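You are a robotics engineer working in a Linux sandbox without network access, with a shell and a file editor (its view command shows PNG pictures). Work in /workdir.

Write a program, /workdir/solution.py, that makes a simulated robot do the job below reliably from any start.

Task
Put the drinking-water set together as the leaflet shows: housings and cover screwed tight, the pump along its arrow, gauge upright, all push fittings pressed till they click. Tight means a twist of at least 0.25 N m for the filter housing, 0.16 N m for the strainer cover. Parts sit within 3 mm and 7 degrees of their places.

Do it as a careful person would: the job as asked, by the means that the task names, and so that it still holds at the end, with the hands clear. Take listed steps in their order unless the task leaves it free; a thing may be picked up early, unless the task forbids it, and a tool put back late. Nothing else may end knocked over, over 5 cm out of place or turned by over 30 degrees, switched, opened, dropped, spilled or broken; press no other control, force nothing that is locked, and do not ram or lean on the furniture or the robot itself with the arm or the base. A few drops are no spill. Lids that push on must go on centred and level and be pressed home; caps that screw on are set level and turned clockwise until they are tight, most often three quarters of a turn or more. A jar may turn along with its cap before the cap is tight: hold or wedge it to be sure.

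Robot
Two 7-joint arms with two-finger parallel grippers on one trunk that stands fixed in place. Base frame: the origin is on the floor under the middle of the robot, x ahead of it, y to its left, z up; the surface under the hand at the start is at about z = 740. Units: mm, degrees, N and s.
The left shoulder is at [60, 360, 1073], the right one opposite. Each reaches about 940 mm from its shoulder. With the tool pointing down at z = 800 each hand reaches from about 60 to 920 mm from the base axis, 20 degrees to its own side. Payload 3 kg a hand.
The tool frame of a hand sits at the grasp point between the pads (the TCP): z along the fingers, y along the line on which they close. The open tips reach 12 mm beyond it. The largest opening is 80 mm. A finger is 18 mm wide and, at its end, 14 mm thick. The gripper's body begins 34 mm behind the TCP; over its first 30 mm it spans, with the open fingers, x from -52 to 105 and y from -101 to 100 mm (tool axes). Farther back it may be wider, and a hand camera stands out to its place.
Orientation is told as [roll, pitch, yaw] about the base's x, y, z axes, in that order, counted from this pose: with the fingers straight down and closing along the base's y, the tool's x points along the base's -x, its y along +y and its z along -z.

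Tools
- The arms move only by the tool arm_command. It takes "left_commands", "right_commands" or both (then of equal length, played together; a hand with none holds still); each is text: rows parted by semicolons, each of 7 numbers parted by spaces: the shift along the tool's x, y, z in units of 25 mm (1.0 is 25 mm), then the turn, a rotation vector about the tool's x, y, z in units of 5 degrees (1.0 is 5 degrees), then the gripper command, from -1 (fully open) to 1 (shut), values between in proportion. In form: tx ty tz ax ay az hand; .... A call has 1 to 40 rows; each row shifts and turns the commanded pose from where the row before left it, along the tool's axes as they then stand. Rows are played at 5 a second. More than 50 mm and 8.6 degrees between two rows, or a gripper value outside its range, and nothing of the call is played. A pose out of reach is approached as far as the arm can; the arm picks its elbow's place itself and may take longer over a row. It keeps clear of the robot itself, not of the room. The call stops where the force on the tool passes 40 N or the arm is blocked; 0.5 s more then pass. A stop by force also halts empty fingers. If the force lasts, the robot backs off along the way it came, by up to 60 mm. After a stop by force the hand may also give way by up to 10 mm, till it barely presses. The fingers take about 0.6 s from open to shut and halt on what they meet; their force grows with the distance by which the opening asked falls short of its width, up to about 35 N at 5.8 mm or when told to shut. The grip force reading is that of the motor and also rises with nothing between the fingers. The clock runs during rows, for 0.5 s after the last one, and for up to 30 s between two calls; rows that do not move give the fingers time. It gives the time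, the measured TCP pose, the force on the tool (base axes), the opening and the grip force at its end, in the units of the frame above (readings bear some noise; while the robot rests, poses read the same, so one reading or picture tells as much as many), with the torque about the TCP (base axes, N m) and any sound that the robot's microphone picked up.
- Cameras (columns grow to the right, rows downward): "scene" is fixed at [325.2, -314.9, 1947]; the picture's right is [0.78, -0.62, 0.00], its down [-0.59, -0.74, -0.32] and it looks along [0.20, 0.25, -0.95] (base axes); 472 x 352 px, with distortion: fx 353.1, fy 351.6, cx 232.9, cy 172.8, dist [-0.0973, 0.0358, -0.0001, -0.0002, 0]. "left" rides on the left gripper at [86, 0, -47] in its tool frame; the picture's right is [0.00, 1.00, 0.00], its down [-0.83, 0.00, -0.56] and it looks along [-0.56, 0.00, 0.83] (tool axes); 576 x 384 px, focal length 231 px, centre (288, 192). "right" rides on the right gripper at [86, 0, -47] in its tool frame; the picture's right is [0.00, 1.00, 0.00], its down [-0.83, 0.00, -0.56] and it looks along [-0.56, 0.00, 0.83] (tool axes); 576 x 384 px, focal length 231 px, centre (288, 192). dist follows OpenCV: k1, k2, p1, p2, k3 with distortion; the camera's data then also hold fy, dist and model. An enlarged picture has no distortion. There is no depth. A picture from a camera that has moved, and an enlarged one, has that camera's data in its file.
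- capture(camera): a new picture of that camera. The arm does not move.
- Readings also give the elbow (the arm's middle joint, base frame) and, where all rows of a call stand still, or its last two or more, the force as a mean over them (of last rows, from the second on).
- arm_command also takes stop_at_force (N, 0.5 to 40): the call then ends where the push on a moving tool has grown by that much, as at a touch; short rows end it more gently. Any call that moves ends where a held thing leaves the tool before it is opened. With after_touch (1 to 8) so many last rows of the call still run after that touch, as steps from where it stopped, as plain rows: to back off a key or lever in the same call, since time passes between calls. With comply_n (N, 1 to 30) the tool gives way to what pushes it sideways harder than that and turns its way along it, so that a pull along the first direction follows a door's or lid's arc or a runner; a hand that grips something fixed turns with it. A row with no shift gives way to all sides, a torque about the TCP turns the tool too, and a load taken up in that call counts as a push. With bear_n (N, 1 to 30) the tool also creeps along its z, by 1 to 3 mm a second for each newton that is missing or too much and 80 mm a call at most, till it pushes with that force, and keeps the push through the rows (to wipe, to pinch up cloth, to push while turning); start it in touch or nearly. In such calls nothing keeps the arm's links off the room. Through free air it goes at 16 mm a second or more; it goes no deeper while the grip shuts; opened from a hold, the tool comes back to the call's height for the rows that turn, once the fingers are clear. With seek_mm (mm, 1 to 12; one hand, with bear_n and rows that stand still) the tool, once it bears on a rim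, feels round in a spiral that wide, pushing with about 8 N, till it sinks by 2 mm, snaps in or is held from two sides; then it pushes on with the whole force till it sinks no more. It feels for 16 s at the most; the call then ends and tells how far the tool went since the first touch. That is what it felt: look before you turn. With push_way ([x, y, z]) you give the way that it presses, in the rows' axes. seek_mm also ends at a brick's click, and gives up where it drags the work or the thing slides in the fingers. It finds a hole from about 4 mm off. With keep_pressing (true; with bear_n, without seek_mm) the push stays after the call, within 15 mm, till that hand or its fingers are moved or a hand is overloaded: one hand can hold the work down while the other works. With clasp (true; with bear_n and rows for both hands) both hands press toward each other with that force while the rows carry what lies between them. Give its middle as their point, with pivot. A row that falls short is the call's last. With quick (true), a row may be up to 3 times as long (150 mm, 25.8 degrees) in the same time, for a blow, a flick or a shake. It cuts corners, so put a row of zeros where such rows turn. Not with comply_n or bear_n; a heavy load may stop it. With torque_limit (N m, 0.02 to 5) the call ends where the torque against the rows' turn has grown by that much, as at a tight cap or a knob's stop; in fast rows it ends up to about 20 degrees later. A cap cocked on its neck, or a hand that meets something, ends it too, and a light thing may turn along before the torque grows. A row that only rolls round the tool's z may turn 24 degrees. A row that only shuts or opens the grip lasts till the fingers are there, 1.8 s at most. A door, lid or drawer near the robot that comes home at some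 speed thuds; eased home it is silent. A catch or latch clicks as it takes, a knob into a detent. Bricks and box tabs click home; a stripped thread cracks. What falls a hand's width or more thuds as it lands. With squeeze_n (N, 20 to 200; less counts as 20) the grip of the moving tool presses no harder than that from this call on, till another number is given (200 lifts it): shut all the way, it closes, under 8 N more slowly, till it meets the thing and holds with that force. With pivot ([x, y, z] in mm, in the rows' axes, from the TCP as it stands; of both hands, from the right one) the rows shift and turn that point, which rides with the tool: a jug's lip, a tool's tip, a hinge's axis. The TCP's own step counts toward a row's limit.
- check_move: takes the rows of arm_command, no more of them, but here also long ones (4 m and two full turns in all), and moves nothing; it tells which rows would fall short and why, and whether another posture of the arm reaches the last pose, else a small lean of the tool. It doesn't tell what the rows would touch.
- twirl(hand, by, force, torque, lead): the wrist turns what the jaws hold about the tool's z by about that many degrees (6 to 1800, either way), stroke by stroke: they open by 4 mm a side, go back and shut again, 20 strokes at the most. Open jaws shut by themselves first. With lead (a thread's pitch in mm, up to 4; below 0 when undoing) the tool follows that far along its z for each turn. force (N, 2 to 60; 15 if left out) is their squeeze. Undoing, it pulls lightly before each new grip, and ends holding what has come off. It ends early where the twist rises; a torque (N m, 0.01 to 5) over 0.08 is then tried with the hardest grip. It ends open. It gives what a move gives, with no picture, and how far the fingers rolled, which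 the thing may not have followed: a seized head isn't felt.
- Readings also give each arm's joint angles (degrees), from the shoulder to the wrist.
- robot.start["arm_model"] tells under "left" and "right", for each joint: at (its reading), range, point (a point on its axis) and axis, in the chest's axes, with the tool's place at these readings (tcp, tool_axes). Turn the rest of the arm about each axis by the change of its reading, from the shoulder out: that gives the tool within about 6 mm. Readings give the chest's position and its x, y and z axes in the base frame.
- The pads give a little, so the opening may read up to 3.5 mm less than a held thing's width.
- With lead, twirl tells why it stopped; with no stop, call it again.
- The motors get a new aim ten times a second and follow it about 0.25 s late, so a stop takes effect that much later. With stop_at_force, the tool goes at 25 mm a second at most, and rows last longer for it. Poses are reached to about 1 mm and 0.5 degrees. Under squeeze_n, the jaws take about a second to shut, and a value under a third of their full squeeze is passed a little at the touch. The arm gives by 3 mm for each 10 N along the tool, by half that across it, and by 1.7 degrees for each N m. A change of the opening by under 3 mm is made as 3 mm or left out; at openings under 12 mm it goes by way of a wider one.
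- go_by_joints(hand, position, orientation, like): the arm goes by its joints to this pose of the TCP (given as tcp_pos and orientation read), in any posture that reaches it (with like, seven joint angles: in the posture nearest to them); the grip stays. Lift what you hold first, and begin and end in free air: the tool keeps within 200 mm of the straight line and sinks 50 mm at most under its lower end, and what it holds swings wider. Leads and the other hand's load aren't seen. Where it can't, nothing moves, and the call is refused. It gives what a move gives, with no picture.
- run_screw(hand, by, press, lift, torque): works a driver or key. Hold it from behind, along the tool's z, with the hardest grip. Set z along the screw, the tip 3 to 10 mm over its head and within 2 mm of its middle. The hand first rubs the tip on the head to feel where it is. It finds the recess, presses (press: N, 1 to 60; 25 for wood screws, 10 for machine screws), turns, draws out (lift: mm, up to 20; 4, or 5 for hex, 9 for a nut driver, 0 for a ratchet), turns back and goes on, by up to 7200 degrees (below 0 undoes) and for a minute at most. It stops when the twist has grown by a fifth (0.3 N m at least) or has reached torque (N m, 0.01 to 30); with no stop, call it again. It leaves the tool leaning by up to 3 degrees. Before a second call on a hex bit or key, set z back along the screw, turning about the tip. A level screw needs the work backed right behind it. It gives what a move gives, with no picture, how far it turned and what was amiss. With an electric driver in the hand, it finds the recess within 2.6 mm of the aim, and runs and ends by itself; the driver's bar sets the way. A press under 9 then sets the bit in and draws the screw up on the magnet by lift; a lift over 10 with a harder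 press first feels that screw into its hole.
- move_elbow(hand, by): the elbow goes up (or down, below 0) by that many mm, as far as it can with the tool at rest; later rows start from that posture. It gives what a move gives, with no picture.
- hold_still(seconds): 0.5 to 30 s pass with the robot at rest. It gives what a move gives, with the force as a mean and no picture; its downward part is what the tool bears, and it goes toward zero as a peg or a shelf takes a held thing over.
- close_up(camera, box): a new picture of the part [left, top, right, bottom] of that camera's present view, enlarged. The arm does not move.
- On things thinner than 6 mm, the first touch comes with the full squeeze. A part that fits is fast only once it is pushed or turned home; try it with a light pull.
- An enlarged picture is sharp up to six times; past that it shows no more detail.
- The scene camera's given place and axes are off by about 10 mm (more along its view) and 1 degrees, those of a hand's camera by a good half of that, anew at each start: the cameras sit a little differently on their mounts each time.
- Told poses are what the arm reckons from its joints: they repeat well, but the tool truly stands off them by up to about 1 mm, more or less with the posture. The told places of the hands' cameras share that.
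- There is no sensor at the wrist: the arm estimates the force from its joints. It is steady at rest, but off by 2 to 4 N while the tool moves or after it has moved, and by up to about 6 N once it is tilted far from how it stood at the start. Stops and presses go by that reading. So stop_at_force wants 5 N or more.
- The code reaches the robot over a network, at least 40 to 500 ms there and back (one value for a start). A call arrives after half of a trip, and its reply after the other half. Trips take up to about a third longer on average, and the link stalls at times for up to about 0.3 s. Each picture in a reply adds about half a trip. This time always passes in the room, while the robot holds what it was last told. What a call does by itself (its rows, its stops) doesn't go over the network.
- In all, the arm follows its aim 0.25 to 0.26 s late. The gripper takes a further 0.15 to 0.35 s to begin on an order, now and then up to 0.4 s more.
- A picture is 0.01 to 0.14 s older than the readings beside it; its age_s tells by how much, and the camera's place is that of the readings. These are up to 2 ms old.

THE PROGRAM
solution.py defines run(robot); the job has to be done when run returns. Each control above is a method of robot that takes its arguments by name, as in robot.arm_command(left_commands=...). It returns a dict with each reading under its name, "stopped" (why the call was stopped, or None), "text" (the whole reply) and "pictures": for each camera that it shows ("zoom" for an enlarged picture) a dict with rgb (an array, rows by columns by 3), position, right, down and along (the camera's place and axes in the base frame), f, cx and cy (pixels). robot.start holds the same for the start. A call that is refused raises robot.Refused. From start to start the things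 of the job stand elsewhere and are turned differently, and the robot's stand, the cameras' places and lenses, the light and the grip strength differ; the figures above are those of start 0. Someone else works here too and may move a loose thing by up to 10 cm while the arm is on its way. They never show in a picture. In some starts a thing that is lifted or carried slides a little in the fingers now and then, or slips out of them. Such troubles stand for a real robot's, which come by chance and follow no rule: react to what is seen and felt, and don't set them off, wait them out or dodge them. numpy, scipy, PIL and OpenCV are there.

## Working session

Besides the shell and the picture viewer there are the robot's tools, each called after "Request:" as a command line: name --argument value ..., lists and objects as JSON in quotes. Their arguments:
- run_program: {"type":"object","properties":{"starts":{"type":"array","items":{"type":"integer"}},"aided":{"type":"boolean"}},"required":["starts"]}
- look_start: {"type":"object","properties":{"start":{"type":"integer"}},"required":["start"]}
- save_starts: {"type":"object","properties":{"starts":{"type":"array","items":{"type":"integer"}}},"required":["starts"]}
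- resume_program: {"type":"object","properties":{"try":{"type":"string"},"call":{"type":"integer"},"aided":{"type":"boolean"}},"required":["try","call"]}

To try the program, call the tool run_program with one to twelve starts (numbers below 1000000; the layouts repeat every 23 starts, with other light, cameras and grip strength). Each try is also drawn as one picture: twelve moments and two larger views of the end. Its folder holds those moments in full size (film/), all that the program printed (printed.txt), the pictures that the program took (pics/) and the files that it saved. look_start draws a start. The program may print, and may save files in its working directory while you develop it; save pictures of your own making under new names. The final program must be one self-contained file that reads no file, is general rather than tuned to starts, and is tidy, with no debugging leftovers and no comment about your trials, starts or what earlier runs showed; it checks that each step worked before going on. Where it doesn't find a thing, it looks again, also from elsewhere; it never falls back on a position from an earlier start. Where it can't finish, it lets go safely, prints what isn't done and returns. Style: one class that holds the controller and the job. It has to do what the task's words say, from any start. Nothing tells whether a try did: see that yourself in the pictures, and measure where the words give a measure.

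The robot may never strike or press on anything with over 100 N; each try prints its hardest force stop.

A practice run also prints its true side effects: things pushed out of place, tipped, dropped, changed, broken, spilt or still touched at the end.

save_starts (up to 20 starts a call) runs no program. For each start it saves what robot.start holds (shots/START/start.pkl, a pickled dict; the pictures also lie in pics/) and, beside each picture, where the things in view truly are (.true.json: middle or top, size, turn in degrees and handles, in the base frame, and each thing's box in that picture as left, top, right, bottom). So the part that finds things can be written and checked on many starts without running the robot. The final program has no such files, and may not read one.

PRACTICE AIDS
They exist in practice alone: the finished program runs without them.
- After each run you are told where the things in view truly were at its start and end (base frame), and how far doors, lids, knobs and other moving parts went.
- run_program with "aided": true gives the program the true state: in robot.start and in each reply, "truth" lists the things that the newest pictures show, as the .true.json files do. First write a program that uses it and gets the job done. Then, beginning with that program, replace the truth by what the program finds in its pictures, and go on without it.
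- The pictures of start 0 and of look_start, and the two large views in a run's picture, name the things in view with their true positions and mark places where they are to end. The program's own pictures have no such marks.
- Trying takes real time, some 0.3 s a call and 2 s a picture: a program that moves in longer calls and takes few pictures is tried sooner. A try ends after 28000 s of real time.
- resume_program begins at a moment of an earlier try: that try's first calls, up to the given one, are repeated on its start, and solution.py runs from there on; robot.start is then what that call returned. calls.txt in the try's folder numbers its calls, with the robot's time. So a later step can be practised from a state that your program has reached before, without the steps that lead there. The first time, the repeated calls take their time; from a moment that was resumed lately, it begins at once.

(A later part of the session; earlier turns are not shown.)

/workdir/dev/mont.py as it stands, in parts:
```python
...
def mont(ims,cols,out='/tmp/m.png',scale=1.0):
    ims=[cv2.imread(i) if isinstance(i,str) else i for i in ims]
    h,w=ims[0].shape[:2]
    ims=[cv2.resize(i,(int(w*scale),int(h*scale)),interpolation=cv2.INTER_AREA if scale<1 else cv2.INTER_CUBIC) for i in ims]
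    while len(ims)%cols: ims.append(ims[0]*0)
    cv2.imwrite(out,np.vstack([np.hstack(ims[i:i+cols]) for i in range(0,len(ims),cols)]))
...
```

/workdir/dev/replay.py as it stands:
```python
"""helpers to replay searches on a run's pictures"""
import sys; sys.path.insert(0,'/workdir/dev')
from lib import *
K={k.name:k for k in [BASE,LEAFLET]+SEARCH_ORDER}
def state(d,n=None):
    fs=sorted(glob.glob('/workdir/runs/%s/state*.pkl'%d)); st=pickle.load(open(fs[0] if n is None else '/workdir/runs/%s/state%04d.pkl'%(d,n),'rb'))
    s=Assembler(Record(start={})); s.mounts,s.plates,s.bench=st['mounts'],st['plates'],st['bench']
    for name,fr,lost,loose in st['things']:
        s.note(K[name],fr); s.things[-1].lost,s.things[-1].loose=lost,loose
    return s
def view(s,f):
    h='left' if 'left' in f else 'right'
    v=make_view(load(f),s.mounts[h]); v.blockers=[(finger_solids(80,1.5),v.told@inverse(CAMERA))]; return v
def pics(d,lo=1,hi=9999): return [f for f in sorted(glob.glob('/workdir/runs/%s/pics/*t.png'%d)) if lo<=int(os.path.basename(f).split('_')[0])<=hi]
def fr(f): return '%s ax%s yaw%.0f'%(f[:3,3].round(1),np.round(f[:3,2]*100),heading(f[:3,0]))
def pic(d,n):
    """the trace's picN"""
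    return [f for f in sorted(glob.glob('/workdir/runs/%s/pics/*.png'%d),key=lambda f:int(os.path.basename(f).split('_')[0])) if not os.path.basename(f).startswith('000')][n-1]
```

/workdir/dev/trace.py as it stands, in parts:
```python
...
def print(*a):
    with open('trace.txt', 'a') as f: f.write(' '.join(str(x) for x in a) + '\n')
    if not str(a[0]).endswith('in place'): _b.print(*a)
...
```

```bash
cd /workdir; sed -n 75,301p src/40_find.py
```

```text
def ramp(values, low, high):
    return np.clip((values - low) / (high - low), 0, 1)


COLOURS = ["grey", "red", "orange", "wood", "blue", "green", "white", "black", "clear", "paper"]


def paint(view, bench):
    """Gives a view, for each pixel, how much it is of each colour (-1 to 1), judged against the bare table."""
    logs = np.log(cv2.GaussianBlur(view.rgb, (0, 0), 0.8) + 8)
    tones = np.stack([logs.mean(2), logs[..., 0] - logs[..., 1], logs[..., 2] - logs[..., 1]], -1)
    small = cv2.resize(tones, None, fx=0.125, fy=0.125, interpolation=cv2.INTER_NEAREST)
    grid = np.stack(np.meshgrid(*(np.arange(n) * 8 for n in small.shape[1::-1])), -1)
    ground = on_level(view, grid, TABLE)[..., :2]
    over = np.all((ground > bench[0]) & (ground < bench[1]), -1)
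    view.free = (cv2.resize(np.uint8(over), tones.shape[1::-1], interpolation=cv2.INTER_NEAREST) > 0) & (covered(view) == 0)
    bare, u, v = view.free[::8, ::8], *np.moveaxis(grid / grid[-1, -1] * 2 - 1, -1, 0)
    terms = np.stack([u ** i * v ** j for i in range(5) for j in range(5 - i)], -1)
    table = usual = np.median(small[bare] if bare.sum() > 20 else small.reshape(-1, 3), 0)
    for leeway in (3, 2, 1.5, 1, 1, 1, 1):
        weight = (bare * np.exp(-(((small - table) / (0.2, 0.03, 0.04) / leeway) ** 2).sum(-1)))[..., None]
        weighted = (terms * weight).reshape(-1, terms.shape[-1]).T
        smooth = usual + terms @ np.linalg.solve(weighted @ terms.reshape(weighted.T.shape) + 0.1 * np.eye(len(weighted)),
                                                 weighted @ (small - usual).reshape(-1, 3))
        table = smooth + cv2.GaussianBlur((small - smooth) * weight, (0, 0), 6) / (cv2.GaussianBlur(weight, (0, 0), 6)[..., None] + 0.02)
    light, a, b = np.moveaxis(tones - cv2.resize(table, tones.shape[1::-1]), -1, 0)
    vivid = np.hypot(a, b)
    red = ramp(a + 1.5 * b, 0.15, 0.4) * ramp(a, 0.3, 0.55)
    teal = cv2.GaussianBlur(np.clip(-a - 0.25 * np.maximum(b, 0), -0.02, 0.08), (0, 0), 1.5)
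    streaks = cv2.GaussianBlur(np.abs(light - cv2.GaussianBlur(light, (0, 0), 2)), (0, 0), 2)
    teal += np.clip(streaks - 1.3 * np.percentile(streaks, 30), 0, 0.012) * ramp(teal, -0.002, 0.006)
    shares = [0.5 + 0 * a, red, ramp(a, 0.2, 0.42) * ramp(-b, 0.15, 0.35) * (1 - red), ramp(a, 0.09, 0.17) * ramp(-b, 0.15, 0.25) * (1 - red),
              ramp(b - a, 0.3, 0.55) * ramp(-a, 0.05, 0.2) * ramp(b, 0.1, 0.25), ramp(-a, 0.12, 0.25) * ramp(-b, 0.12, 0.25),
              ramp(light, 0.05, 0.28) * ramp(vivid, 0.2, 0.12), ramp(-light, 0.25, 0.5) * ramp(vivid, 0.55, 0.35),
              ramp(teal, 0.008, 0.03) * ramp(np.abs(light), 0.6, 0.4) * ramp(vivid, 0.35, 0.25),
              ramp(a - b, 0.04, 0.1) * ramp(vivid, 0.35, 0.25)]
    view.colours = np.float32(np.stack(shares) * 2 - 1)


def render(view, model, frame, size, corner=(0, 0), scale=1.0):
    """The number of the colour that a shape shows in each pixel of a part of the picture; 255 beside it."""
    image = np.full(size[::-1], 255, np.uint8)
    eye = carry(inverse(frame), view.camera[:3, 3])
    for i in np.argsort([-norm(solid.centre - eye) for solid in model.solids]):
        marks = [mark for mark in model.marks if mark.bearer == i and (eye[2] - mark.corners[0, 2]) * mark.facing > 0]
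        for face in [model.solids[i]] + marks:
            colour = face.colour.replace("pale", "grey" if abs(frame[2, 2]) > 0.5 else "white")
            fill(image, (pixels(view, carry(frame, face.corners)) - corner) * scale, COLOURS.index(colour))
    return image


def evidence(views, model, frame):
    """How far the colours speak for a shape at a pose: in mm2 of its seen area, and as a share of that area."""
    gains, areas = 0.0, 0.0
    for view in views:
        spots = pixels(view, carry(frame, model.hull))
        scale = view.f / max((carry(frame, model.middle) - view.camera[:3, 3]) @ view.camera[:3, 2], 30)
        border = int(min(2 + 4 * scale, 25))
        low = np.maximum(spots.min(0).astype(int) - border, 0)
        high = np.minimum(spots.max(0).astype(int) + border + 1, view.rgb.shape[1::-1])
        window = slice(low[1], high[1]), slice(low[0], high[0])
        if np.any(high - low < 4) or not view.free[window].any():
            continue
        labels, free = render(view, model, frame, high - low, low), view.free[window]
        inside = np.uint8(labels < 255)
        counts = np.bincount((labels * inside).ravel(), minlength=len(COLOURS))
        counts[0] = 0
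        if not counts.any():
            continue
        colours = view.colours[(slice(None), *window)]
        weights = (np.minimum(np.sqrt(counts.max() / np.maximum(counts, 1)), 3) * (counts > 0))[labels * inside] * free
        around = (cv2.dilate(inside, np.ones((2 * border - 1,) * 2)) > cv2.dilate(inside, np.ones((3, 3)))) & free
        gain = (np.take_along_axis(colours, (labels * inside)[None], 0)[0] * weights).sum()
        gains += (gain - 0.7 * np.maximum(colours[counts > 0].max(0)[around], 0).sum()) / max(scale, 1.0) ** 2
        areas += weights.sum() / max(scale, 1.0) ** 2
    return Record(gain=gains, share=gains / (areas + 0.1 * model.reach ** 2))


def top_points(model, axes):
    """Points on the upper side of a resting shape, counted from its middle's foot, and their colours."""
    frame = resting(model, axes, np.zeros(2), 0)
    above = Record(camera=pose(1e4 * Z, DOWN), f=1e4, centre=np.array([150.0, 150.0]))
    labels = render(above, model, frame, (300, 300))
    inner = (cv2.erode(labels, np.ones((3, 3))) == cv2.dilate(labels, np.ones((3, 3)))) & (labels > 0) & (labels < 255)
    spots = np.random.default_rng(0).permutation(np.argwhere(inner))[:40]
    columns = on_level(above, spots[:, ::-1], 0)[:, None] + np.arange(120, 0, -1)[:, None] * Z
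    first = np.argmax(distance_to(model.solids, carry(inverse(frame), columns)) < 0.5, 1)
    return columns[np.arange(len(spots)), first], labels[tuple(spots.T)]


def search(views, sort, rests, level, area, count=5):
    """Poses within the arms' range at which the views' colours speak for a thing of that sort."""
    step, model = 3.0, sort.shape
    grid = np.stack(np.meshgrid(*(np.arange(a, b, step) for a, b in zip(*area)), indexing="ij"), -1)
    rim_width = int(model.reach / step) + 2
    layers = {}

    def layer(colour, height):
        if (colour, height) not in layers:
            total, seen = 0, 0
            for view in views:
                spots = np.float32(pixels(view, np.dstack([grid, np.full(grid.shape[:2], level + height)])))
                free = cv2.remap(np.float32(view.free), spots, None, cv2.INTER_NEAREST)
                total, seen = total + free * cv2.remap(view.colours[colour], spots, None, cv2.INTER_LINEAR), seen + free
            layers[colour, height] = np.pad(total / np.maximum(seen, 1), rim_width)
        return layers[colour, height]

    found = []
    for rest in rests:
        points, labels = top_points(model, rest)
        heights = np.round(points[:, 2] / 5) * 5
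        repeats = sort.spins if abs(rest[2, 2]) > 0.99 else 1
        yaws = np.arange(0, 360 / repeats, np.clip(500 / model.reach, 3, 15))
        scores, guesses = [], []
        for yaw in yaws:
            shifts = np.round(points @ turn(-yaw * Z) / step).astype(int) + rim_width
            scores.append(sum(layer(label, height)[i:i + grid.shape[0], j:j + grid.shape[1]]
                              for (i, j, _), label, height in zip(shifts, labels, heights)) / len(points))
        best, which = np.max(scores, 0) * (shoulder_distance(grid) < 960), np.argmax(scores, 0)
        for _ in range(3 * count):
            cell = np.unravel_index(best.argmax(), best.shape)
            if best[cell] < 0.05:
                break
            for back in (0, 180)[:1 + (repeats == 1)]:
                guesses.append(resting(model, turn((yaws[which[cell]] + back) * Z) @ rest, grid[cell], level))
            best[norm(grid - grid[cell]) < 0.6 * model.reach] = -1
        guesses = sorted((frame for frame in guesses if gap(views[0], model, frame) > -9), key=lambda frame: -evidence(views, model, frame).share)
        hits = (climb(views, model, frame) for frame in guesses)
        found += islice((hit for hit in hits if gap(views[0], model, hit.frame) > -6), count)
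    return [hit for hit in found if hit.share > 0.1]


def gap(view, model, frame):
    """How far a shape at a pose keeps from the view's blockers."""
    return min(distance_to(solids, carry(inverse(place) @ frame, model.hull)).min() for solids, place in view.blockers)


def climb(views, model, frame):
    """Shifts and turns a resting pose for as long as its colours fit better."""
    best = evidence(views, model, frame)
    for size in (5.0, 2.0):
        for stride in np.diag([size, size, 0, 0, 0, 60 * size / model.reach])[[0, 1, 5] * 2]:
            for way in (stride, -stride):
                for _ in range(8):
                    about = pose(carry(frame, model.middle))
                    moved = about @ nudge(way) @ inverse(about) @ frame
                    mark = evidence(views, model, moved)
                    if mark.gain <= best.gain + 1:
                        break
                    frame, best = moved, mark
    return Record(frame=frame, **vars(best))


ROUGH = (3, 3, 0.6, 0.2, 0.2, 5)


def on_table(sort, frame):
    """A measured pose, raised if it lies under the table's top."""
    return shifted(frame, max(0, TABLE - carry(frame, sort.shape.hull)[:, 2].min()) * Z)


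def fit_part(views, sort, frame, spread, spans=(5, 2.5, 1.5), **options):
    return fit_pose(views, sort.shape, frame, spread, spans=spans, contrast=5 if sort.shape.clear else 12, **options)


def best_of(fits):
    return max(fits, key=lambda fit: fit.score)


def fit_twins(views, sort, frame, spread, **options):
    """The best fit near a pose and, for a thing that is easily taken for its reverse, the best one near the reversed pose."""
    def fit_near(guess):
        return fit_part(views, sort, guess, spread, **options)

    if sort.twin is None:
        return [fit_near(frame)]
    slides = (0, -4, 4) if sort.shape.clear and abs(frame[2, 2]) < 0.5 else (0,)
    fits = [best_of(fit_near(twin @ pose(slide * Z)) for slide in slides) for twin in (frame, frame @ sort.twin)]
    return [best_of([own, fit_near(other.frame @ sort.twin)]) for own, other in (fits, fits[::-1])]


def fit_hanging(view, seat):
    """The best fit of a ring that has caught on its head with one side."""
    frames = [pose(seat[:3, 3] + 10.5 * Z, turn(21 * axis)) for axis in circle(1, (0, 0, 0), count=12)]
    return best_of(fit_part([view], RING, frame, (1.5, 1.5, 1.5, 4, 4, 0.1), guesses=100) for frame in frames)


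def face_label(view, frame):
    """A gauge's pose, turned to where the blue label shows on its dial."""
    ring = np.array([circle(radius, (0, 0, 39), count=120) for radius in (11.5, 12.7, 14)])
    red, _, blue = cv2.remap(view.rgb, np.float32(pixels(view, carry(frame, ring))), None, cv2.INTER_LINEAR).mean(0).T
    blueness = np.maximum(blue - red - np.median(blue - red) - 10, 0) ** 2
    return frame @ pose(axes=turn(heading(-blueness @ ring[1]) * Z)) if blueness.sum() > 1000 else frame


def match(views, sort, rests, level, area):
    """The pose that colours and edges speak for most, and whether it is beyond doubt; None if nothing fits."""
    hits = search(views, sort, rests, level, area)
    for hit in hits:
        fit = fit_part(views, sort, hit.frame, ROUGH, (6, 3), guesses=100)
        hit.frame, hit.score = fit.frame, fit.score
        hit.sure = hit.score > 0.2 and hit.share > 0.45 if sort.shape.clear else hit.score > 0.31 and hit.share + hit.score > 0.66
    best = max(hits, key=lambda hit: hit.share + 1.5 * hit.score, default=None)
    if best:
        fits = fit_twins(views, sort, best.frame, ROUGH, guesses=100)[:1 + sort.shape.clear]
        best.frame = on_table(sort, best_of(fits).frame)
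    return best


def find_leaflet(views, plate):
    """The leaflet's pose; it leans somewhere behind the plate."""
    guesses = [plate @ pose((x, y, TABLE - PLATE_TOP), LEAFLET.rests[0]) for x in range(120, 360, 40) for y in range(-240, 241, 60)]
    best = max(guesses, key=lambda frame: evidence(views, LEAFLET.shape, frame).gain)
    return fit_part(views, LEAFLET, climb(views, LEAFLET.shape, best).frame, (6, 6, 0.1, 0.1, 0.1, 2), (12, 6, 3))


def set_aside(views, solids, frame):
    """Keeps the pixels of a known thing out of later searches."""
    for view in views:
        mask = np.zeros(view.free.shape, np.uint8)
        for solid in solids:
            fill(mask, pixels(view, carry(frame, solid.corners)), 1)
        view.free &= cv2.dilate(mask, np.ones((3, 3))) == 0
```

```bash
cd /workdir; sed -n 68,138p src/30_fit.py; python3 - <<'EOF'
import sys; sys.path.insert(0,'/workdir/dev')
from replay import *
fs=pics('070_start68',230,330); print([os.path.basename(f) for f in fs][:8])
mont(fs[:2],2)
EOF
```

```text
    before, here, after = slope[:, :-2], slope[:, 1:-1], slope[:, 2:]
    peaks = np.where((here > before) & (here >= after), here, 0)
    fine = 0.5 * (before - after) / np.minimum(before - 2 * here + after, -1e-6)
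    places = (offsets[gap + 1:-gap - 1] + stride * np.clip(fine, -1, 1)) / edges.scale
    best = np.argsort(-peaks, 1)[:, :5]
    strength = np.take_along_axis(peaks, best, 1) / np.clip(profile[..., :1].mean(1) / 100, 0.45, 1)
    return np.take_along_axis(places, best, 1), strength ** 2 / (strength ** 2 + contrast ** 2)


def agreement(places, weights, offsets, width):
    return weights * np.exp(-0.5 * ((places - offsets[..., None]) / width) ** 2)


def fit_edges(views, model, arrange, spread, spans=(6, 3, 1.5), contrast=12.0, guesses=300, start=None):
    """Finds the parameters at which a shape's edges lie on colour steps in all views.

    arrange(parameters, view) gives the shape's pose and the camera's; the parameters are expected
    within their spread of zero. Returns them, their uncertainty and the share of edges that agree.
    """
    spread = np.asarray(spread, float)
    values, random = np.zeros(len(spread)) if start is None else start, np.random.default_rng(0)
    result = Record(values=values, doubt=np.diag(spread ** 2), score=0.0, count=0)
    for stage, span in enumerate(spans):
        rates, places, weights, floor = [], [], [], []
        for view in views:
            frame, camera = arrange(values, view)
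            edges = seen_edges(Record(**{**vars(view), "camera": camera}), model, frame)
            if len(edges.points) < 4:
                continue
            columns = []
            for step in np.diag(spread):
                frame, camera = arrange(values + 1e-3 * step, view)
                moved = pixels(view, carry(frame, edges.points), camera) - edges.spots
                columns.append((moved * edges.normals).sum(1) / edges.scale * 1e3)
            found = find_steps(view, edges, span, contrast)
            rates.append(np.array(columns).T)
            places.append(found[0])
            weights.append(found[1])
            floor.append(np.full(len(edges.points), 0.5 / edges.scale))
        if not rates:
            return result
        rates, places, weights, floor = (np.concatenate(x) for x in (rates, places, weights, floor))
        so_far, change = values / spread, np.zeros(len(spread))
        if stage == 0 and guesses:
            trials = random.normal(size=(guesses, len(spread))) * random.uniform(0, 1.3, (guesses, 1))
            some = slice(None, None, max(1, len(rates) // 400))
            marks = agreement(places[some], weights[some], trials @ rates[some].T, span / 5).max(2).mean(1)
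            change = trials[np.argmax(marks - 0.004 * (trials ** 2).sum(1))]
        for width in np.geomspace(span / 4, span / 8, 8):
            width = np.hypot(width, floor)
            likely = agreement(places, weights, rates @ change, width[:, None])
            share = likely / (likely.sum(1, keepdims=True) + 0.25)
            trust = 0.15 / width ** 2
            matrix = rates.T @ (rates * (trust * share.sum(1))[:, None]) + np.eye(len(spread))
            change = np.linalg.solve(matrix, rates.T @ (trust * (share * places).sum(1)) - so_far)
        values = values + change * spread
        score = agreement(places, weights, rates @ change, np.hypot(0.3, floor)[:, None]).max(1).mean()
        result = Record(values=values, doubt=np.linalg.inv(matrix) * np.outer(spread, spread), score=score, count=len(rates))
    return result


def fit_pose(views, model, frame, spread, axes=None, pivot=None, **options):
    """Fits a shape's pose near a guess; spread is for shifts and turns along the axes, about the pivot."""
    spread = np.maximum(np.asarray(spread, float), 1e-3)
    about = pose(carry(frame, model.middle) if pivot is None else pivot, np.eye(3) if axes is None else axes)
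    local = inverse(about) @ frame
    result = fit_edges(views, model, lambda values, view: (about @ nudge(values) @ local, view.camera), spread, **options)
    result.frame = about @ nudge(result.values) @ local
    return result


['262_right.png', '265_right.png', '267_right.png', '269_right.png', '271_right.png', '273_right.png', '275_right.png', '277_right.png']
```

View /tmp/m.png

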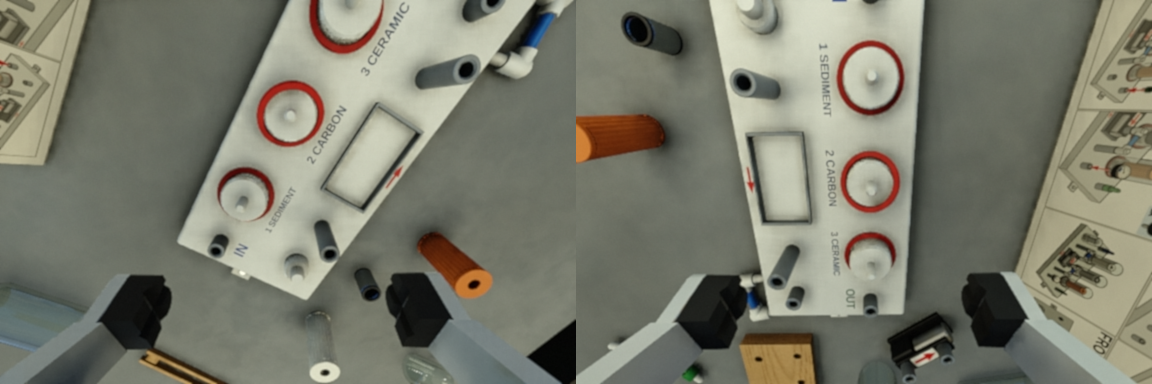

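```bash
cd /workdir; wc -l src/*.py
```

```text
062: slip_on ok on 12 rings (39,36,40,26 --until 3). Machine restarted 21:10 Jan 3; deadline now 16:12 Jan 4
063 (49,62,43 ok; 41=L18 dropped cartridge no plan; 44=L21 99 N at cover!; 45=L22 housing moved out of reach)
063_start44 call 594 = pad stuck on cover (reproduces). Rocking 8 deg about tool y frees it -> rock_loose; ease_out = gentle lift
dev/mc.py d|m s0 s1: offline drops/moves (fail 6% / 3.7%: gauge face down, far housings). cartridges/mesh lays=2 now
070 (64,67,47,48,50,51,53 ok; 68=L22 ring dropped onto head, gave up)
    14 src/00_head.py
   190 src/10_geom.py
   173 src/20_models.py
   138 src/30_fit.py
   301 src/40_find.py
   112 src/50_arm.py
   281 src/60_room.py
   651 src/70_job.py
  1860 total
```

```bash
cd /workdir; cat src/70_job.py | head -420
```

```text
# ---------------------------------------------------------------- the controller and the job

SEARCH_ORDER = [BOARD, RING, RING, RING, RACK, PUMP, *CARTRIDGES[1:], LINK, LINK, *TAILS, GAUGE, CARTRIDGES[0], MESH,
                HOUSING, HOUSING, HOUSING, COVER]
PARKS = {hand: pose((380, -520 * side, 1080), DOWN) for hand, side in SIDES.items()}


class Assembler:
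    """Works with one hand at a time while the other one is parked."""

    def __init__(self, robot):
        self.robot, self.now = robot, robot.start
        self.hand, self.held, self.clicks = None, None, 0
        self.openings = dict.fromkeys(SIDES, 80.0)
        self.mounts, self.plates = dict.fromkeys(SIDES, np.eye(4)), {}
        self.things, self.floor, self.bench = [], TABLE + 115, None

    # ------------------------------------------------------------ moving

    def call(self, control, **arguments):
        self.now = getattr(self.robot, control)(**arguments)
        self.clicks += "snap" in str(self.now.get("heard"))
        return self.now["stopped"]

    def read(self, name):
        return np.array(self.now[f"{self.hand}_{name}"])

    def tool(self):
        return pose(self.read("tcp_pos"), Rotation.from_euler("xyz", self.read("orientation"), degrees=True).as_matrix() @ DOWN)

    def play(self, rows, **options):
        """Plays rows of shifts and turns with the grip as it is; tells why they were stopped, if they were."""
        rows = [[*row, 1 - self.openings[self.hand] / 40] for row in rows]
        for first in range(0, len(rows), 40):
            if self.call("arm_command", **{self.hand + "_commands": rows_text(rows[first:first + 40])}, **options):
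                break
        return self.now["stopped"]

    def line(self, tool, stride=30.0, **options):
        return self.play(rows_through([self.tool(), tool], stride), **options)

    def settle(self, tool):
        for _ in range(3):
            if is_near(tool, self.tool(), 0.5, 0.35) or self.line(tool):
                break

    def jaws(self, opening, **options):
        if opening != self.openings[self.hand]:
            self.openings[self.hand] = opening
            self.play(np.zeros((2, 6)), **options)

    def use(self, hand):
        if self.hand not in (None, hand):
            self.go(PARKS[self.hand])
        self.hand = hand

    def others(self, thing=None):
        return [other for other in self.things if other is not thing and not other.lost]

    def travel(self, tool, stride, **options):
        if self.line(tool, stride, **options):
            raise RuntimeError(f"the arm was stopped: {self.now['stopped']}")

    def ease_out(self, height):
        """Lifts the hand slowly out of a place in which it may be caught."""
        self.travel(shifted(self.tool(), height * Z), 4, stop_at_force=20)

    def go(self, tool, opening=None, detour=True):
        """Takes the tool up, over everything and down to a pose; up there the jaws go to the opening."""
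        load = carry(inverse(self.held.grip), self.held.thing.sort.shape.hull) if self.held else np.zeros((0, 3))
        maps = height_maps(self.others(self.held and self.held.thing), max(self.floor, TABLE + 62))
        openings = [self.read("grip_width")] + [opening] * (opening is not None)
        path = plan_route(maps, self.hand, self.read("joint angles"), tool, openings, load)
        if path is None or not self.follow(path, opening):
            if not detour:
                raise RuntimeError("there is no way for the arm")
            self.go(pose((480, -250 * SIDES[self.hand], 1080), DOWN), opening, False)
            return self.go(tool, opening, False)
        if not is_near(tool, self.tool(), 2, 1):
            self.travel(tool, 14)

    def follow(self, path, opening):
        """Goes up to the start of a way and along it, in pieces that are nearly straight; tells whether it got there."""
        tools, start = arm_at(self.hand, path).tool, 0
        rise = tools[0, 2, 3] - self.tool()[2, 3]
        if rise > 4:
            self.travel(shifted(self.tool(), rise * Z), 30)
        if opening is not None:
            self.jaws(opening)
        for end in straight_pieces(tools[:, :3, 3]):
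            angles = Rotation.from_matrix(tools[end, :3, :3] @ DOWN).as_euler("xyz", degrees=True)
            try:
                if self.call("go_by_joints", hand=self.hand, position=tools[end, :3, 3].tolist(), orientation=angles.tolist(), like=path[end].tolist()):
                    raise RuntimeError(f"the arm was stopped: {self.now['stopped']}")
            except self.robot.Refused:
                self.play(rows_through([self.tool(), *tools[end:start:-3][::-1]], 30))
            if not is_near(tools[end], self.tool(), 12, 6):
                return False
            start = end
        return True

    def go_to_best(self, tools, opening, others, extras=0.0, above=0.0):
        """Goes, with the hand that it suits best, over the easiest of the tool poses; gives its number."""
        costs = tool_costs(height_maps(others, self.floor), tools, opening, opening) + extras + self.change_costs()[:, None]
        if not np.isfinite(costs.min()):
            raise RuntimeError("there is no room for the hand")
        side, number = np.unravel_index(costs.argmin(), costs.shape)
        self.use(list(SIDES)[side])
        self.go(shifted(tools[number], above * Z), None if self.held else opening)
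        return number

    def change_costs(self):
        return np.array([0.0 if hand == self.hand else 0.8 for hand in SIDES])

    def own_hand(self):
        """Costs that rule out the other hand."""
        return np.array([[0.0 if hand == self.hand else np.inf] for hand in SIDES])

    # ------------------------------------------------------------ looking

    def view_of(self, picture):
        view = make_view(picture, self.mounts[self.hand])
        view.blockers = [(finger_solids(self.read("grip_width"), 1.5), self.tool())]
        return view

    def look(self):
        return self.view_of(self.robot.capture(camera=self.hand)["pictures"][self.hand])

    def zoom(self, point, reach, thing=None):
        """An enlarged view round a point, in which all other things count as hiding what lies behind them."""
        camera = self.tool() @ CAMERA @ self.mounts[self.hand]
        half = np.clip(FOCAL * reach / norm(point - camera[:3, 3]), 32, PICTURE[1] / 2) * PICTURE / PICTURE[1]
        centre = np.clip(pixels(Record(camera=camera, f=FOCAL, centre=PICTURE / 2), point), half, PICTURE - half)
        box = [int(value) for value in np.r_[centre - half, centre + half]]
        view = self.view_of(self.robot.close_up(camera=self.hand, box=box)["pictures"]["zoom"])
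        view.blockers += [(other.sort.solids, other.frame) for other in self.others(thing) if norm(other.frame[:3, 3] - point) < 300]
        return view

    def measure(self, thing, spread, strictness=1.0):
        """Takes a close look at a resting thing and corrects its pose; tells whether it was there."""
        sort = thing.sort
        view = self.zoom(carry(thing.frame, sort.shape.middle), 1.25 * sort.shape.reach + 10, thing)
        fits = fit_twins([view], sort, thing.frame, spread)
        lead = thing.lead + fits[0].score - fits[-1].score
        fit = fits[0] if lead >= 0 else fits[-1]
        if sort is GAUGE:
            fit = fit_part([view], sort, face_label(view, fit.frame), spread)
        seen = fit.score > sort.plain * strictness
        if seen:
            thing.frame, thing.lead = on_table(sort, fit.frame), min(abs(lead), 0.1)
        return seen

    def sight_seat(self, view, step, held=None):
        """Corrects where this hand takes the plate to be, from a view of a step's place."""
        blockers = [blocker for blocker in view.blockers if blocker[0] is not BASE.solids] + ([(held.sort.solids, held.frame)] if held else [])
        plate = self.plates[self.hand]
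        fit = fit_pose([Record(**{**vars(view), "blockers": blockers})], PLATE, plate, (1.2, 1.2, 0.6, 0.05, 0.05, 0.1),
                       pivot=carry(plate, (*step.at, 20)), spans=(4, 2, 1.5), contrast=7.0, guesses=100)
        return fit.frame if fit.score > 0.3 else plate

    def overview(self, hand, middle):
        """Views of one side of the table, and of the plate from round about."""
        side, views = SIDES[hand], []
        self.use(hand)
        for point, bearing, slant, distance in (((500, middle[1] - 20 * side, TABLE), 10, 8, 390), ((500, middle[1] - 380 * side, TABLE), 0, 5, 420),
                                                ((800, middle[1] - 380 * side, TABLE), 0, 32, 470), ((820, middle[1] - 80 * side, TABLE), 12, 30, 440),
                                                (middle, -20, 48, 260), (middle, 70, 40, 270), (middle, 130, 20, 290)):
            outward = wrap(heading(point - SHOULDERS[hand]) - bearing * side)
            tools = np.array([looking(point, bearing * side + share * outward, slant + share * (52 - slant), distance + 150 * share)
                              for share in np.linspace(0, 1, 7)])
            possible = np.isfinite(tool_costs(height_maps(self.others(), self.floor), tools, 80, 80)[list(SIDES).index(hand)])
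            if possible.any():
                self.go(tools[possible.argmax()], 80.0)
                views.append(self.look())
        return views

    def look_round(self, point, count=2):
        """Views of a point from different sides."""
        ways = np.array([(bearing, slant, distance) for bearing in range(0, 360, 30) for slant in (10, 25, 40, 52) for distance in (260, 360, 500)], float)
        tools, views = np.array([looking(point, *way) for way in ways]), []
        target = Record(camera=pose(np.append(point[:2], TABLE + 12)), blockers=[(other.sort.solids, other.frame) for other in self.others()])
        extras = ways[:, 1] / 30 + ways[:, 2] / 100 + 4 * blocked(target, (tools @ CAMERA)[:, :3, 3])
        for _ in range(count):
            number = self.go_to_best(tools, 80.0, self.others(), extras)
            extras = extras + 3 * ramp(np.abs(wrap(ways[:, 0] - ways[number, 0])), 90, 0)
            views.append(self.look())
        return views

    def prepare(self, views, thing=None):
        """Sorts the pixels of views by colour, leaving out the known things."""
        for view in views:
            view.blockers[1:] = [(other.sort.solids, other.frame) for other in self.others(thing) if other.sort.name in (BASE.name, LEAFLET.name, BOARD.name)]
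            paint(view, self.bench)
        for other in self.others(thing):
            if other.sort is not RACK or thing is None or thing.sort is not RING:
                set_aside(views, other.sort.solids, other.frame)
        return views

    def survey(self):
        """Finds the plate, gauges both cameras on it and finds everything else."""
        for hand in SIDES:
            self.use(hand)
        for point in ((560, -60, TABLE), (640, -200, TABLE), (640, 100, TABLE)):
            self.go(looking(point, 10, 10, 400))
            view = self.look()
            found = fit_pose([view], PLATE, find_plate(view), (10, 10, 6, 0.7, 0.7, 1.2), spans=(20, 10, 5, 3), guesses=1500)
            if found.score > 0.42:
                break
        else:
            raise RuntimeError("the base plate wasn't found")
        plate, views = pose(np.append(found.frame[:2, 3], PLATE_TOP), turn(heading(found.frame[:3, 0]) * Z)), []
        for hand in ("right", "left"):
            own = self.overview(hand, plate[:3, 3])
            gauged = calibrate(own, plate)
            if gauged is None:
                raise RuntimeError("the base plate can't be measured")
            self.mounts[hand], self.plates[hand] = gauged.mount, gauged.plate
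            for view in own:
                view.camera = view.told @ gauged.mount
            views += own[:4]
        self.bench = plate[:2, 3] + np.array([(-410, -675), (420, 675)])
        self.note(BASE, self.plates["right"])
        self.note(LEAFLET, find_leaflet(self.prepare(views), plate).frame)
        self.prepare(views)
        for sort in SEARCH_ORDER:
            hit = match(views, sort, sort.rests[:1 + sort.shape.clear], sort.level, self.bench)
            if hit and not hit.sure:
                views += self.prepare(self.look_round(hit.frame[:3, 3]))
            if not (hit and hit.sure):
                hit = match(views, sort, sort.rests, sort.level, self.bench)
            self.note(sort, hit.frame if hit and hit.sure else None)
            if hit and hit.sure:
                set_aside(views, sort.solids, hit.frame)
        self.floor = TABLE

    def note(self, sort, frame):
        self.things.append(Record(sort=sort, frame=frame, lost=frame is None, loose=bool(sort.holds), faint=False, lead=0.0,
                                  failed=[], doubts=np.zeros(2 * len(sort.holds) + 2)))

    def best_match(self, views, sort):
        hits = filter(None, (match(views, sort, sort.rests, level, self.bench) for level in {sort.level, TABLE}))
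        return max(hits, key=lambda hit: hit.share + 1.5 * hit.score, default=None)

    def seek(self, thing):
        """Looks for a thing that isn't where it was expected: first near by, then all over the table."""
        print(f"looking for the {thing.sort.name}")
        thing.lost, self.floor, views, seen = True, TABLE + 115, [], []
        try:
            for attempt in range(thing.frame is None, 3):
                if attempt:
                    hand = sorted(SIDES, key=lambda hand: thing.frame is None or norm(thing.frame[:3, 3] - SHOULDERS[hand]))[attempt - 1]
                    views += self.prepare(self.overview(hand, self.plates[hand][:3, 3]), thing)
                else:
                    seen.append(np.append(thing.frame[:2, 3], TABLE))
                    views += self.prepare(self.look_round(seen[-1]), thing)
                hit = self.best_match(views, thing.sort)
                if hit and all(norm(hit.frame[:3, 3] - point) > 100 for point in seen):
                    seen.append(hit.frame[:3, 3])
                    views += self.prepare(self.look_round(seen[-1]), thing)
                    hit = self.best_match(views, thing.sort)
                if hit and hit.sure:
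                    thing.frame, thing.lost, thing.lead = hit.frame, False, 0.0
                    return
        finally:
            self.floor = TABLE

    # ------------------------------------------------------------ deciding

    def goal_of(self, step, height=None, plate=None):
        return (self.plates["right"] if plate is None else plate) @ pose((*step.at, step.release if height is None else height))

    def built_before(self, step):
        """The parts that will stand on the plate by the time of a step."""
        return [Record(sort=earlier.sort, frame=self.goal_of(earlier, earlier.seat)) for earlier in STEPS[:step.number]]

    def leg_for(self, thing, step, others, lay=False):
        sort = thing.sort
        start = pick_costs(others, thing)
        starting = start.costs + thing.doubts + np.repeat(self.change_costs(), len(start.holds))
        leg = plan_leg(others + self.built_before(step) * lay, sort, start.holds, starting, self.goal_of(step), lay)
        return leg and Record(**vars(leg), thing=thing, step=step, tool=start.tools[leg.mode], act=self.bring)

    def move_for(self, thing, step, others, lay=False):
        """A carry for a thing, or else a push after which it can be taken."""
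        leg = self.leg_for(thing, step, others, lay)
        if leg or np.isfinite(pick_cost(others, thing)):
            return leg
        push = plan_push(others, thing)
        return push and Record(**vars(push), thing=thing, last=False, act=self.shove)

    def next_move(self, things, step, lay=False):
        """The best next move for any of the like things, or one that takes a neighbour out of their way."""
        legs = [self.leg_for(thing, step, self.others(thing), lay) for thing in things]
        if any(legs):
            return min(filter(None, legs), key=lambda leg: leg.cost)
        for thing in things:
            others, places = self.others(thing), np.array([thing.frame[:3, 3], self.goal_of(step)[:3, 3]])
            near = sorted((other for other in others if other.loose), key=lambda other: norm(other.frame[:3, 3] - places).min())[:4]
            for plan in (self.leg_for, self.move_for):
                for gone in [[]] + [[other] for other in near] + [near]:
                    move = plan(thing, step, [other for other in others if not any(other is one for one in gone)], lay)
                    if move and not gone:
                        return move
                    for other in gone if move else ():
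                        aside = self.leg_for(other, last_step(other.sort), self.others(other), lay=True)
                        if aside:
                            return aside
        return None

    # ------------------------------------------------------------ handling

    def approach(self, move, opening):
        """Comes over a thing and checks on it; gives the tool's pose for the move, or None if it has to be planned anew."""
        thing, expected = move.thing, move.thing.frame
        self.use(move.hand)
        self.go(shifted(backed_off(move.tool), 35 * Z), opening)
        if not self.measure(thing, (4, 4, 0.7, 0.3, 0.3, 5), 0.6 if thing.faint else 1.4):
            self.seek(thing)
            thing.faint = norm(carry(thing.frame, thing.sort.shape.middle) - carry(expected, thing.sort.shape.middle)) < 8
            return None
        tool = thing.frame @ inverse(expected) @ move.tool
        possible = np.isfinite(tool_costs(height_maps(self.others(thing)), tool[None], opening, opening)[list(SIDES).index(self.hand), 0])
        return tool if is_near(expected, thing.frame, *((5, 7) if possible else (1.2, 1.5))) else None

    def shove(self, push):
        tool = self.approach(push, push.opening)
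        if tool is not None:
            tool = pose(np.append(tool[:2, 3], push.tool[2, 3]), push.tool[:3, :3])
            self.line(shifted(tool, 60 * Z))
            self.line(tool, 5, stop_at_force=10)
            if self.tool()[2, 3] < tool[2, 3] + 3:
                way = push.end[:3, 3] - push.tool[:3, 3]
                self.line(shifted(self.tool(), way), 4, stop_at_force=14)
                self.line(shifted(self.tool(), -4 * unit(way)))
                push.thing.frame = push.target
            self.line(shifted(self.tool(), 70 * Z))
            self.seek(push.thing)

    def take(self, leg):
        """Picks a thing up; tells whether it is held."""
        thing, hold = leg.thing, leg.hold
        tool = self.approach(leg, hold.opening)
        if tool is None:
            return False
        thing.faint = False
        self.line(backed_off(tool))
        self.settle(backed_off(tool))
        for _ in range(2):
            if not self.line(tool, 5, stop_at_force=9):
                self.settle(tool)
                break
        if is_near(tool, self.tool(), 3, 3):
            self.jaws(RING_SQUASHED if thing.sort is RING else 0.0, squeeze_n=thing.sort.squeeze)
            if thing.sort is RING or abs(self.read("grip_width") - hold.width + 1) < 4.5:
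                grip = hold.frame @ pose((inverse(tool) @ self.tool())[:3, 3] * (1, 0, 1))
                self.held = Record(thing=thing, grip=grip, width=self.read("grip_width"))
                self.line(backed_off(self.tool(), 15), 5)
                return True
            self.jaws(hold.opening)
        thing.failed.append(tool)
        self.line(backed_off(self.tool()))
        return False

    def check_hold(self, reach):
        """Corrects how the held thing sits in the fingers; gives the view, or None if the thing is gone."""
        thing, tool = self.held.thing, self.tool()
        sort, thing.frame = thing.sort, tool @ inverse(self.held.grip)
        if self.read("grip_width") < self.held.width - 6:
            return None
        view = self.zoom(carry(thing.frame, sort.shape.middle) - reach / 2 * Z, 1.15 * sort.shape.reach + reach / 2 + 8, thing)
        squash = np.diag([1, self.held.width / (2 * sort.solids[0].half[0]) if sort is RING else 1, 1, 1])
        options = dict(axes=tool[:3, :3], pivot=tool[:3, 3])
        firm = fit_twins([view], sort, thing.frame @ squash, (1.2, 0.7, 1.2, 0.5, 1, 0.5), spans=(3, 2, 1.5), guesses=100, **options)
        slid = fit_part([view], sort, thing.frame @ squash, (6, 0.7, 6, 1, 8, 1), (14, 6, 3, 1.5), guesses=2000, **options)
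        fit = (firm[0], slid, firm[-1])[np.argmax([firm[0].score, slid.score - 0.06, firm[-1].score - 0.04 - thing.lead])]
        if fit.score > sort.plain:
            thing.frame = fit.frame @ inverse(squash)
            self.held.grip = inverse(thing.frame) @ tool
        return view if fit.score > sort.plain or sort is not RING else None

    def replan_held(self, leg, lay):
        sort = leg.thing.sort
        holds = [Record(**{**vars(leg.hold), "frame": self.held.grip})] + sort.holds
        starting = np.where(np.arange(2 * len(holds)) == len(holds) * list(SIDES).index(self.hand), 0, np.inf)
        new = plan_leg(self.others(leg.thing), sort, holds, starting, self.goal_of(leg.step), lay)
        if new is None:
            raise RuntimeError(f"the {sort.name} sits badly in the fingers")
        leg.hold, leg.last, leg.target = new.hold, new.last, new.target

    def bring(self, leg):
        """Carries a thing to its place or to a spot on the table; tells whether it is at its place."""
        thing, step, misses = leg.thing, leg.step, 0
        if not self.take(leg):
            return False
        for _ in range(8):
            hover = step.entry + 8 - step.release if leg.last else 20
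            self.go(shifted(leg.target @ self.held.grip, hover * Z))
            view = self.check_hold(25)
            if view is None:
                raise RuntimeError(f"the {thing.sort.name} has slipped out")
            if not is_near(leg.hold.frame, self.held.grip, 5, 5):
                self.replan_held(leg, not leg.last)
                continue
            target = leg.target
            if leg.last:
                target = self.sight_seat(view, step, thing) @ inverse(self.plates["right"]) @ target
            short = (self.slip_on if leg.last and thing.sort is RING else self.lower)(target @ self.held.grip, hover, misses)
            if short < 3 or not leg.last:
                thing.frame = target
                self.let_go(leg.hold.release)
                return leg.last
            self.line(shifted(target @ self.held.grip, hover * Z), 8)
            misses += 1
            if misses == 2 and thing.sort.shape.clear and short > 30:
                print(f"the {thing.sort.name} seems to be upside down")
                self.held.grip, thing.lead = thing.sort.twin @ self.held.grip, 0.2
                self.replan_held(leg, True)
            elif misses == 3:
                thing.doubts[leg.mode] += 6
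                self.replan_held(leg, True)
```

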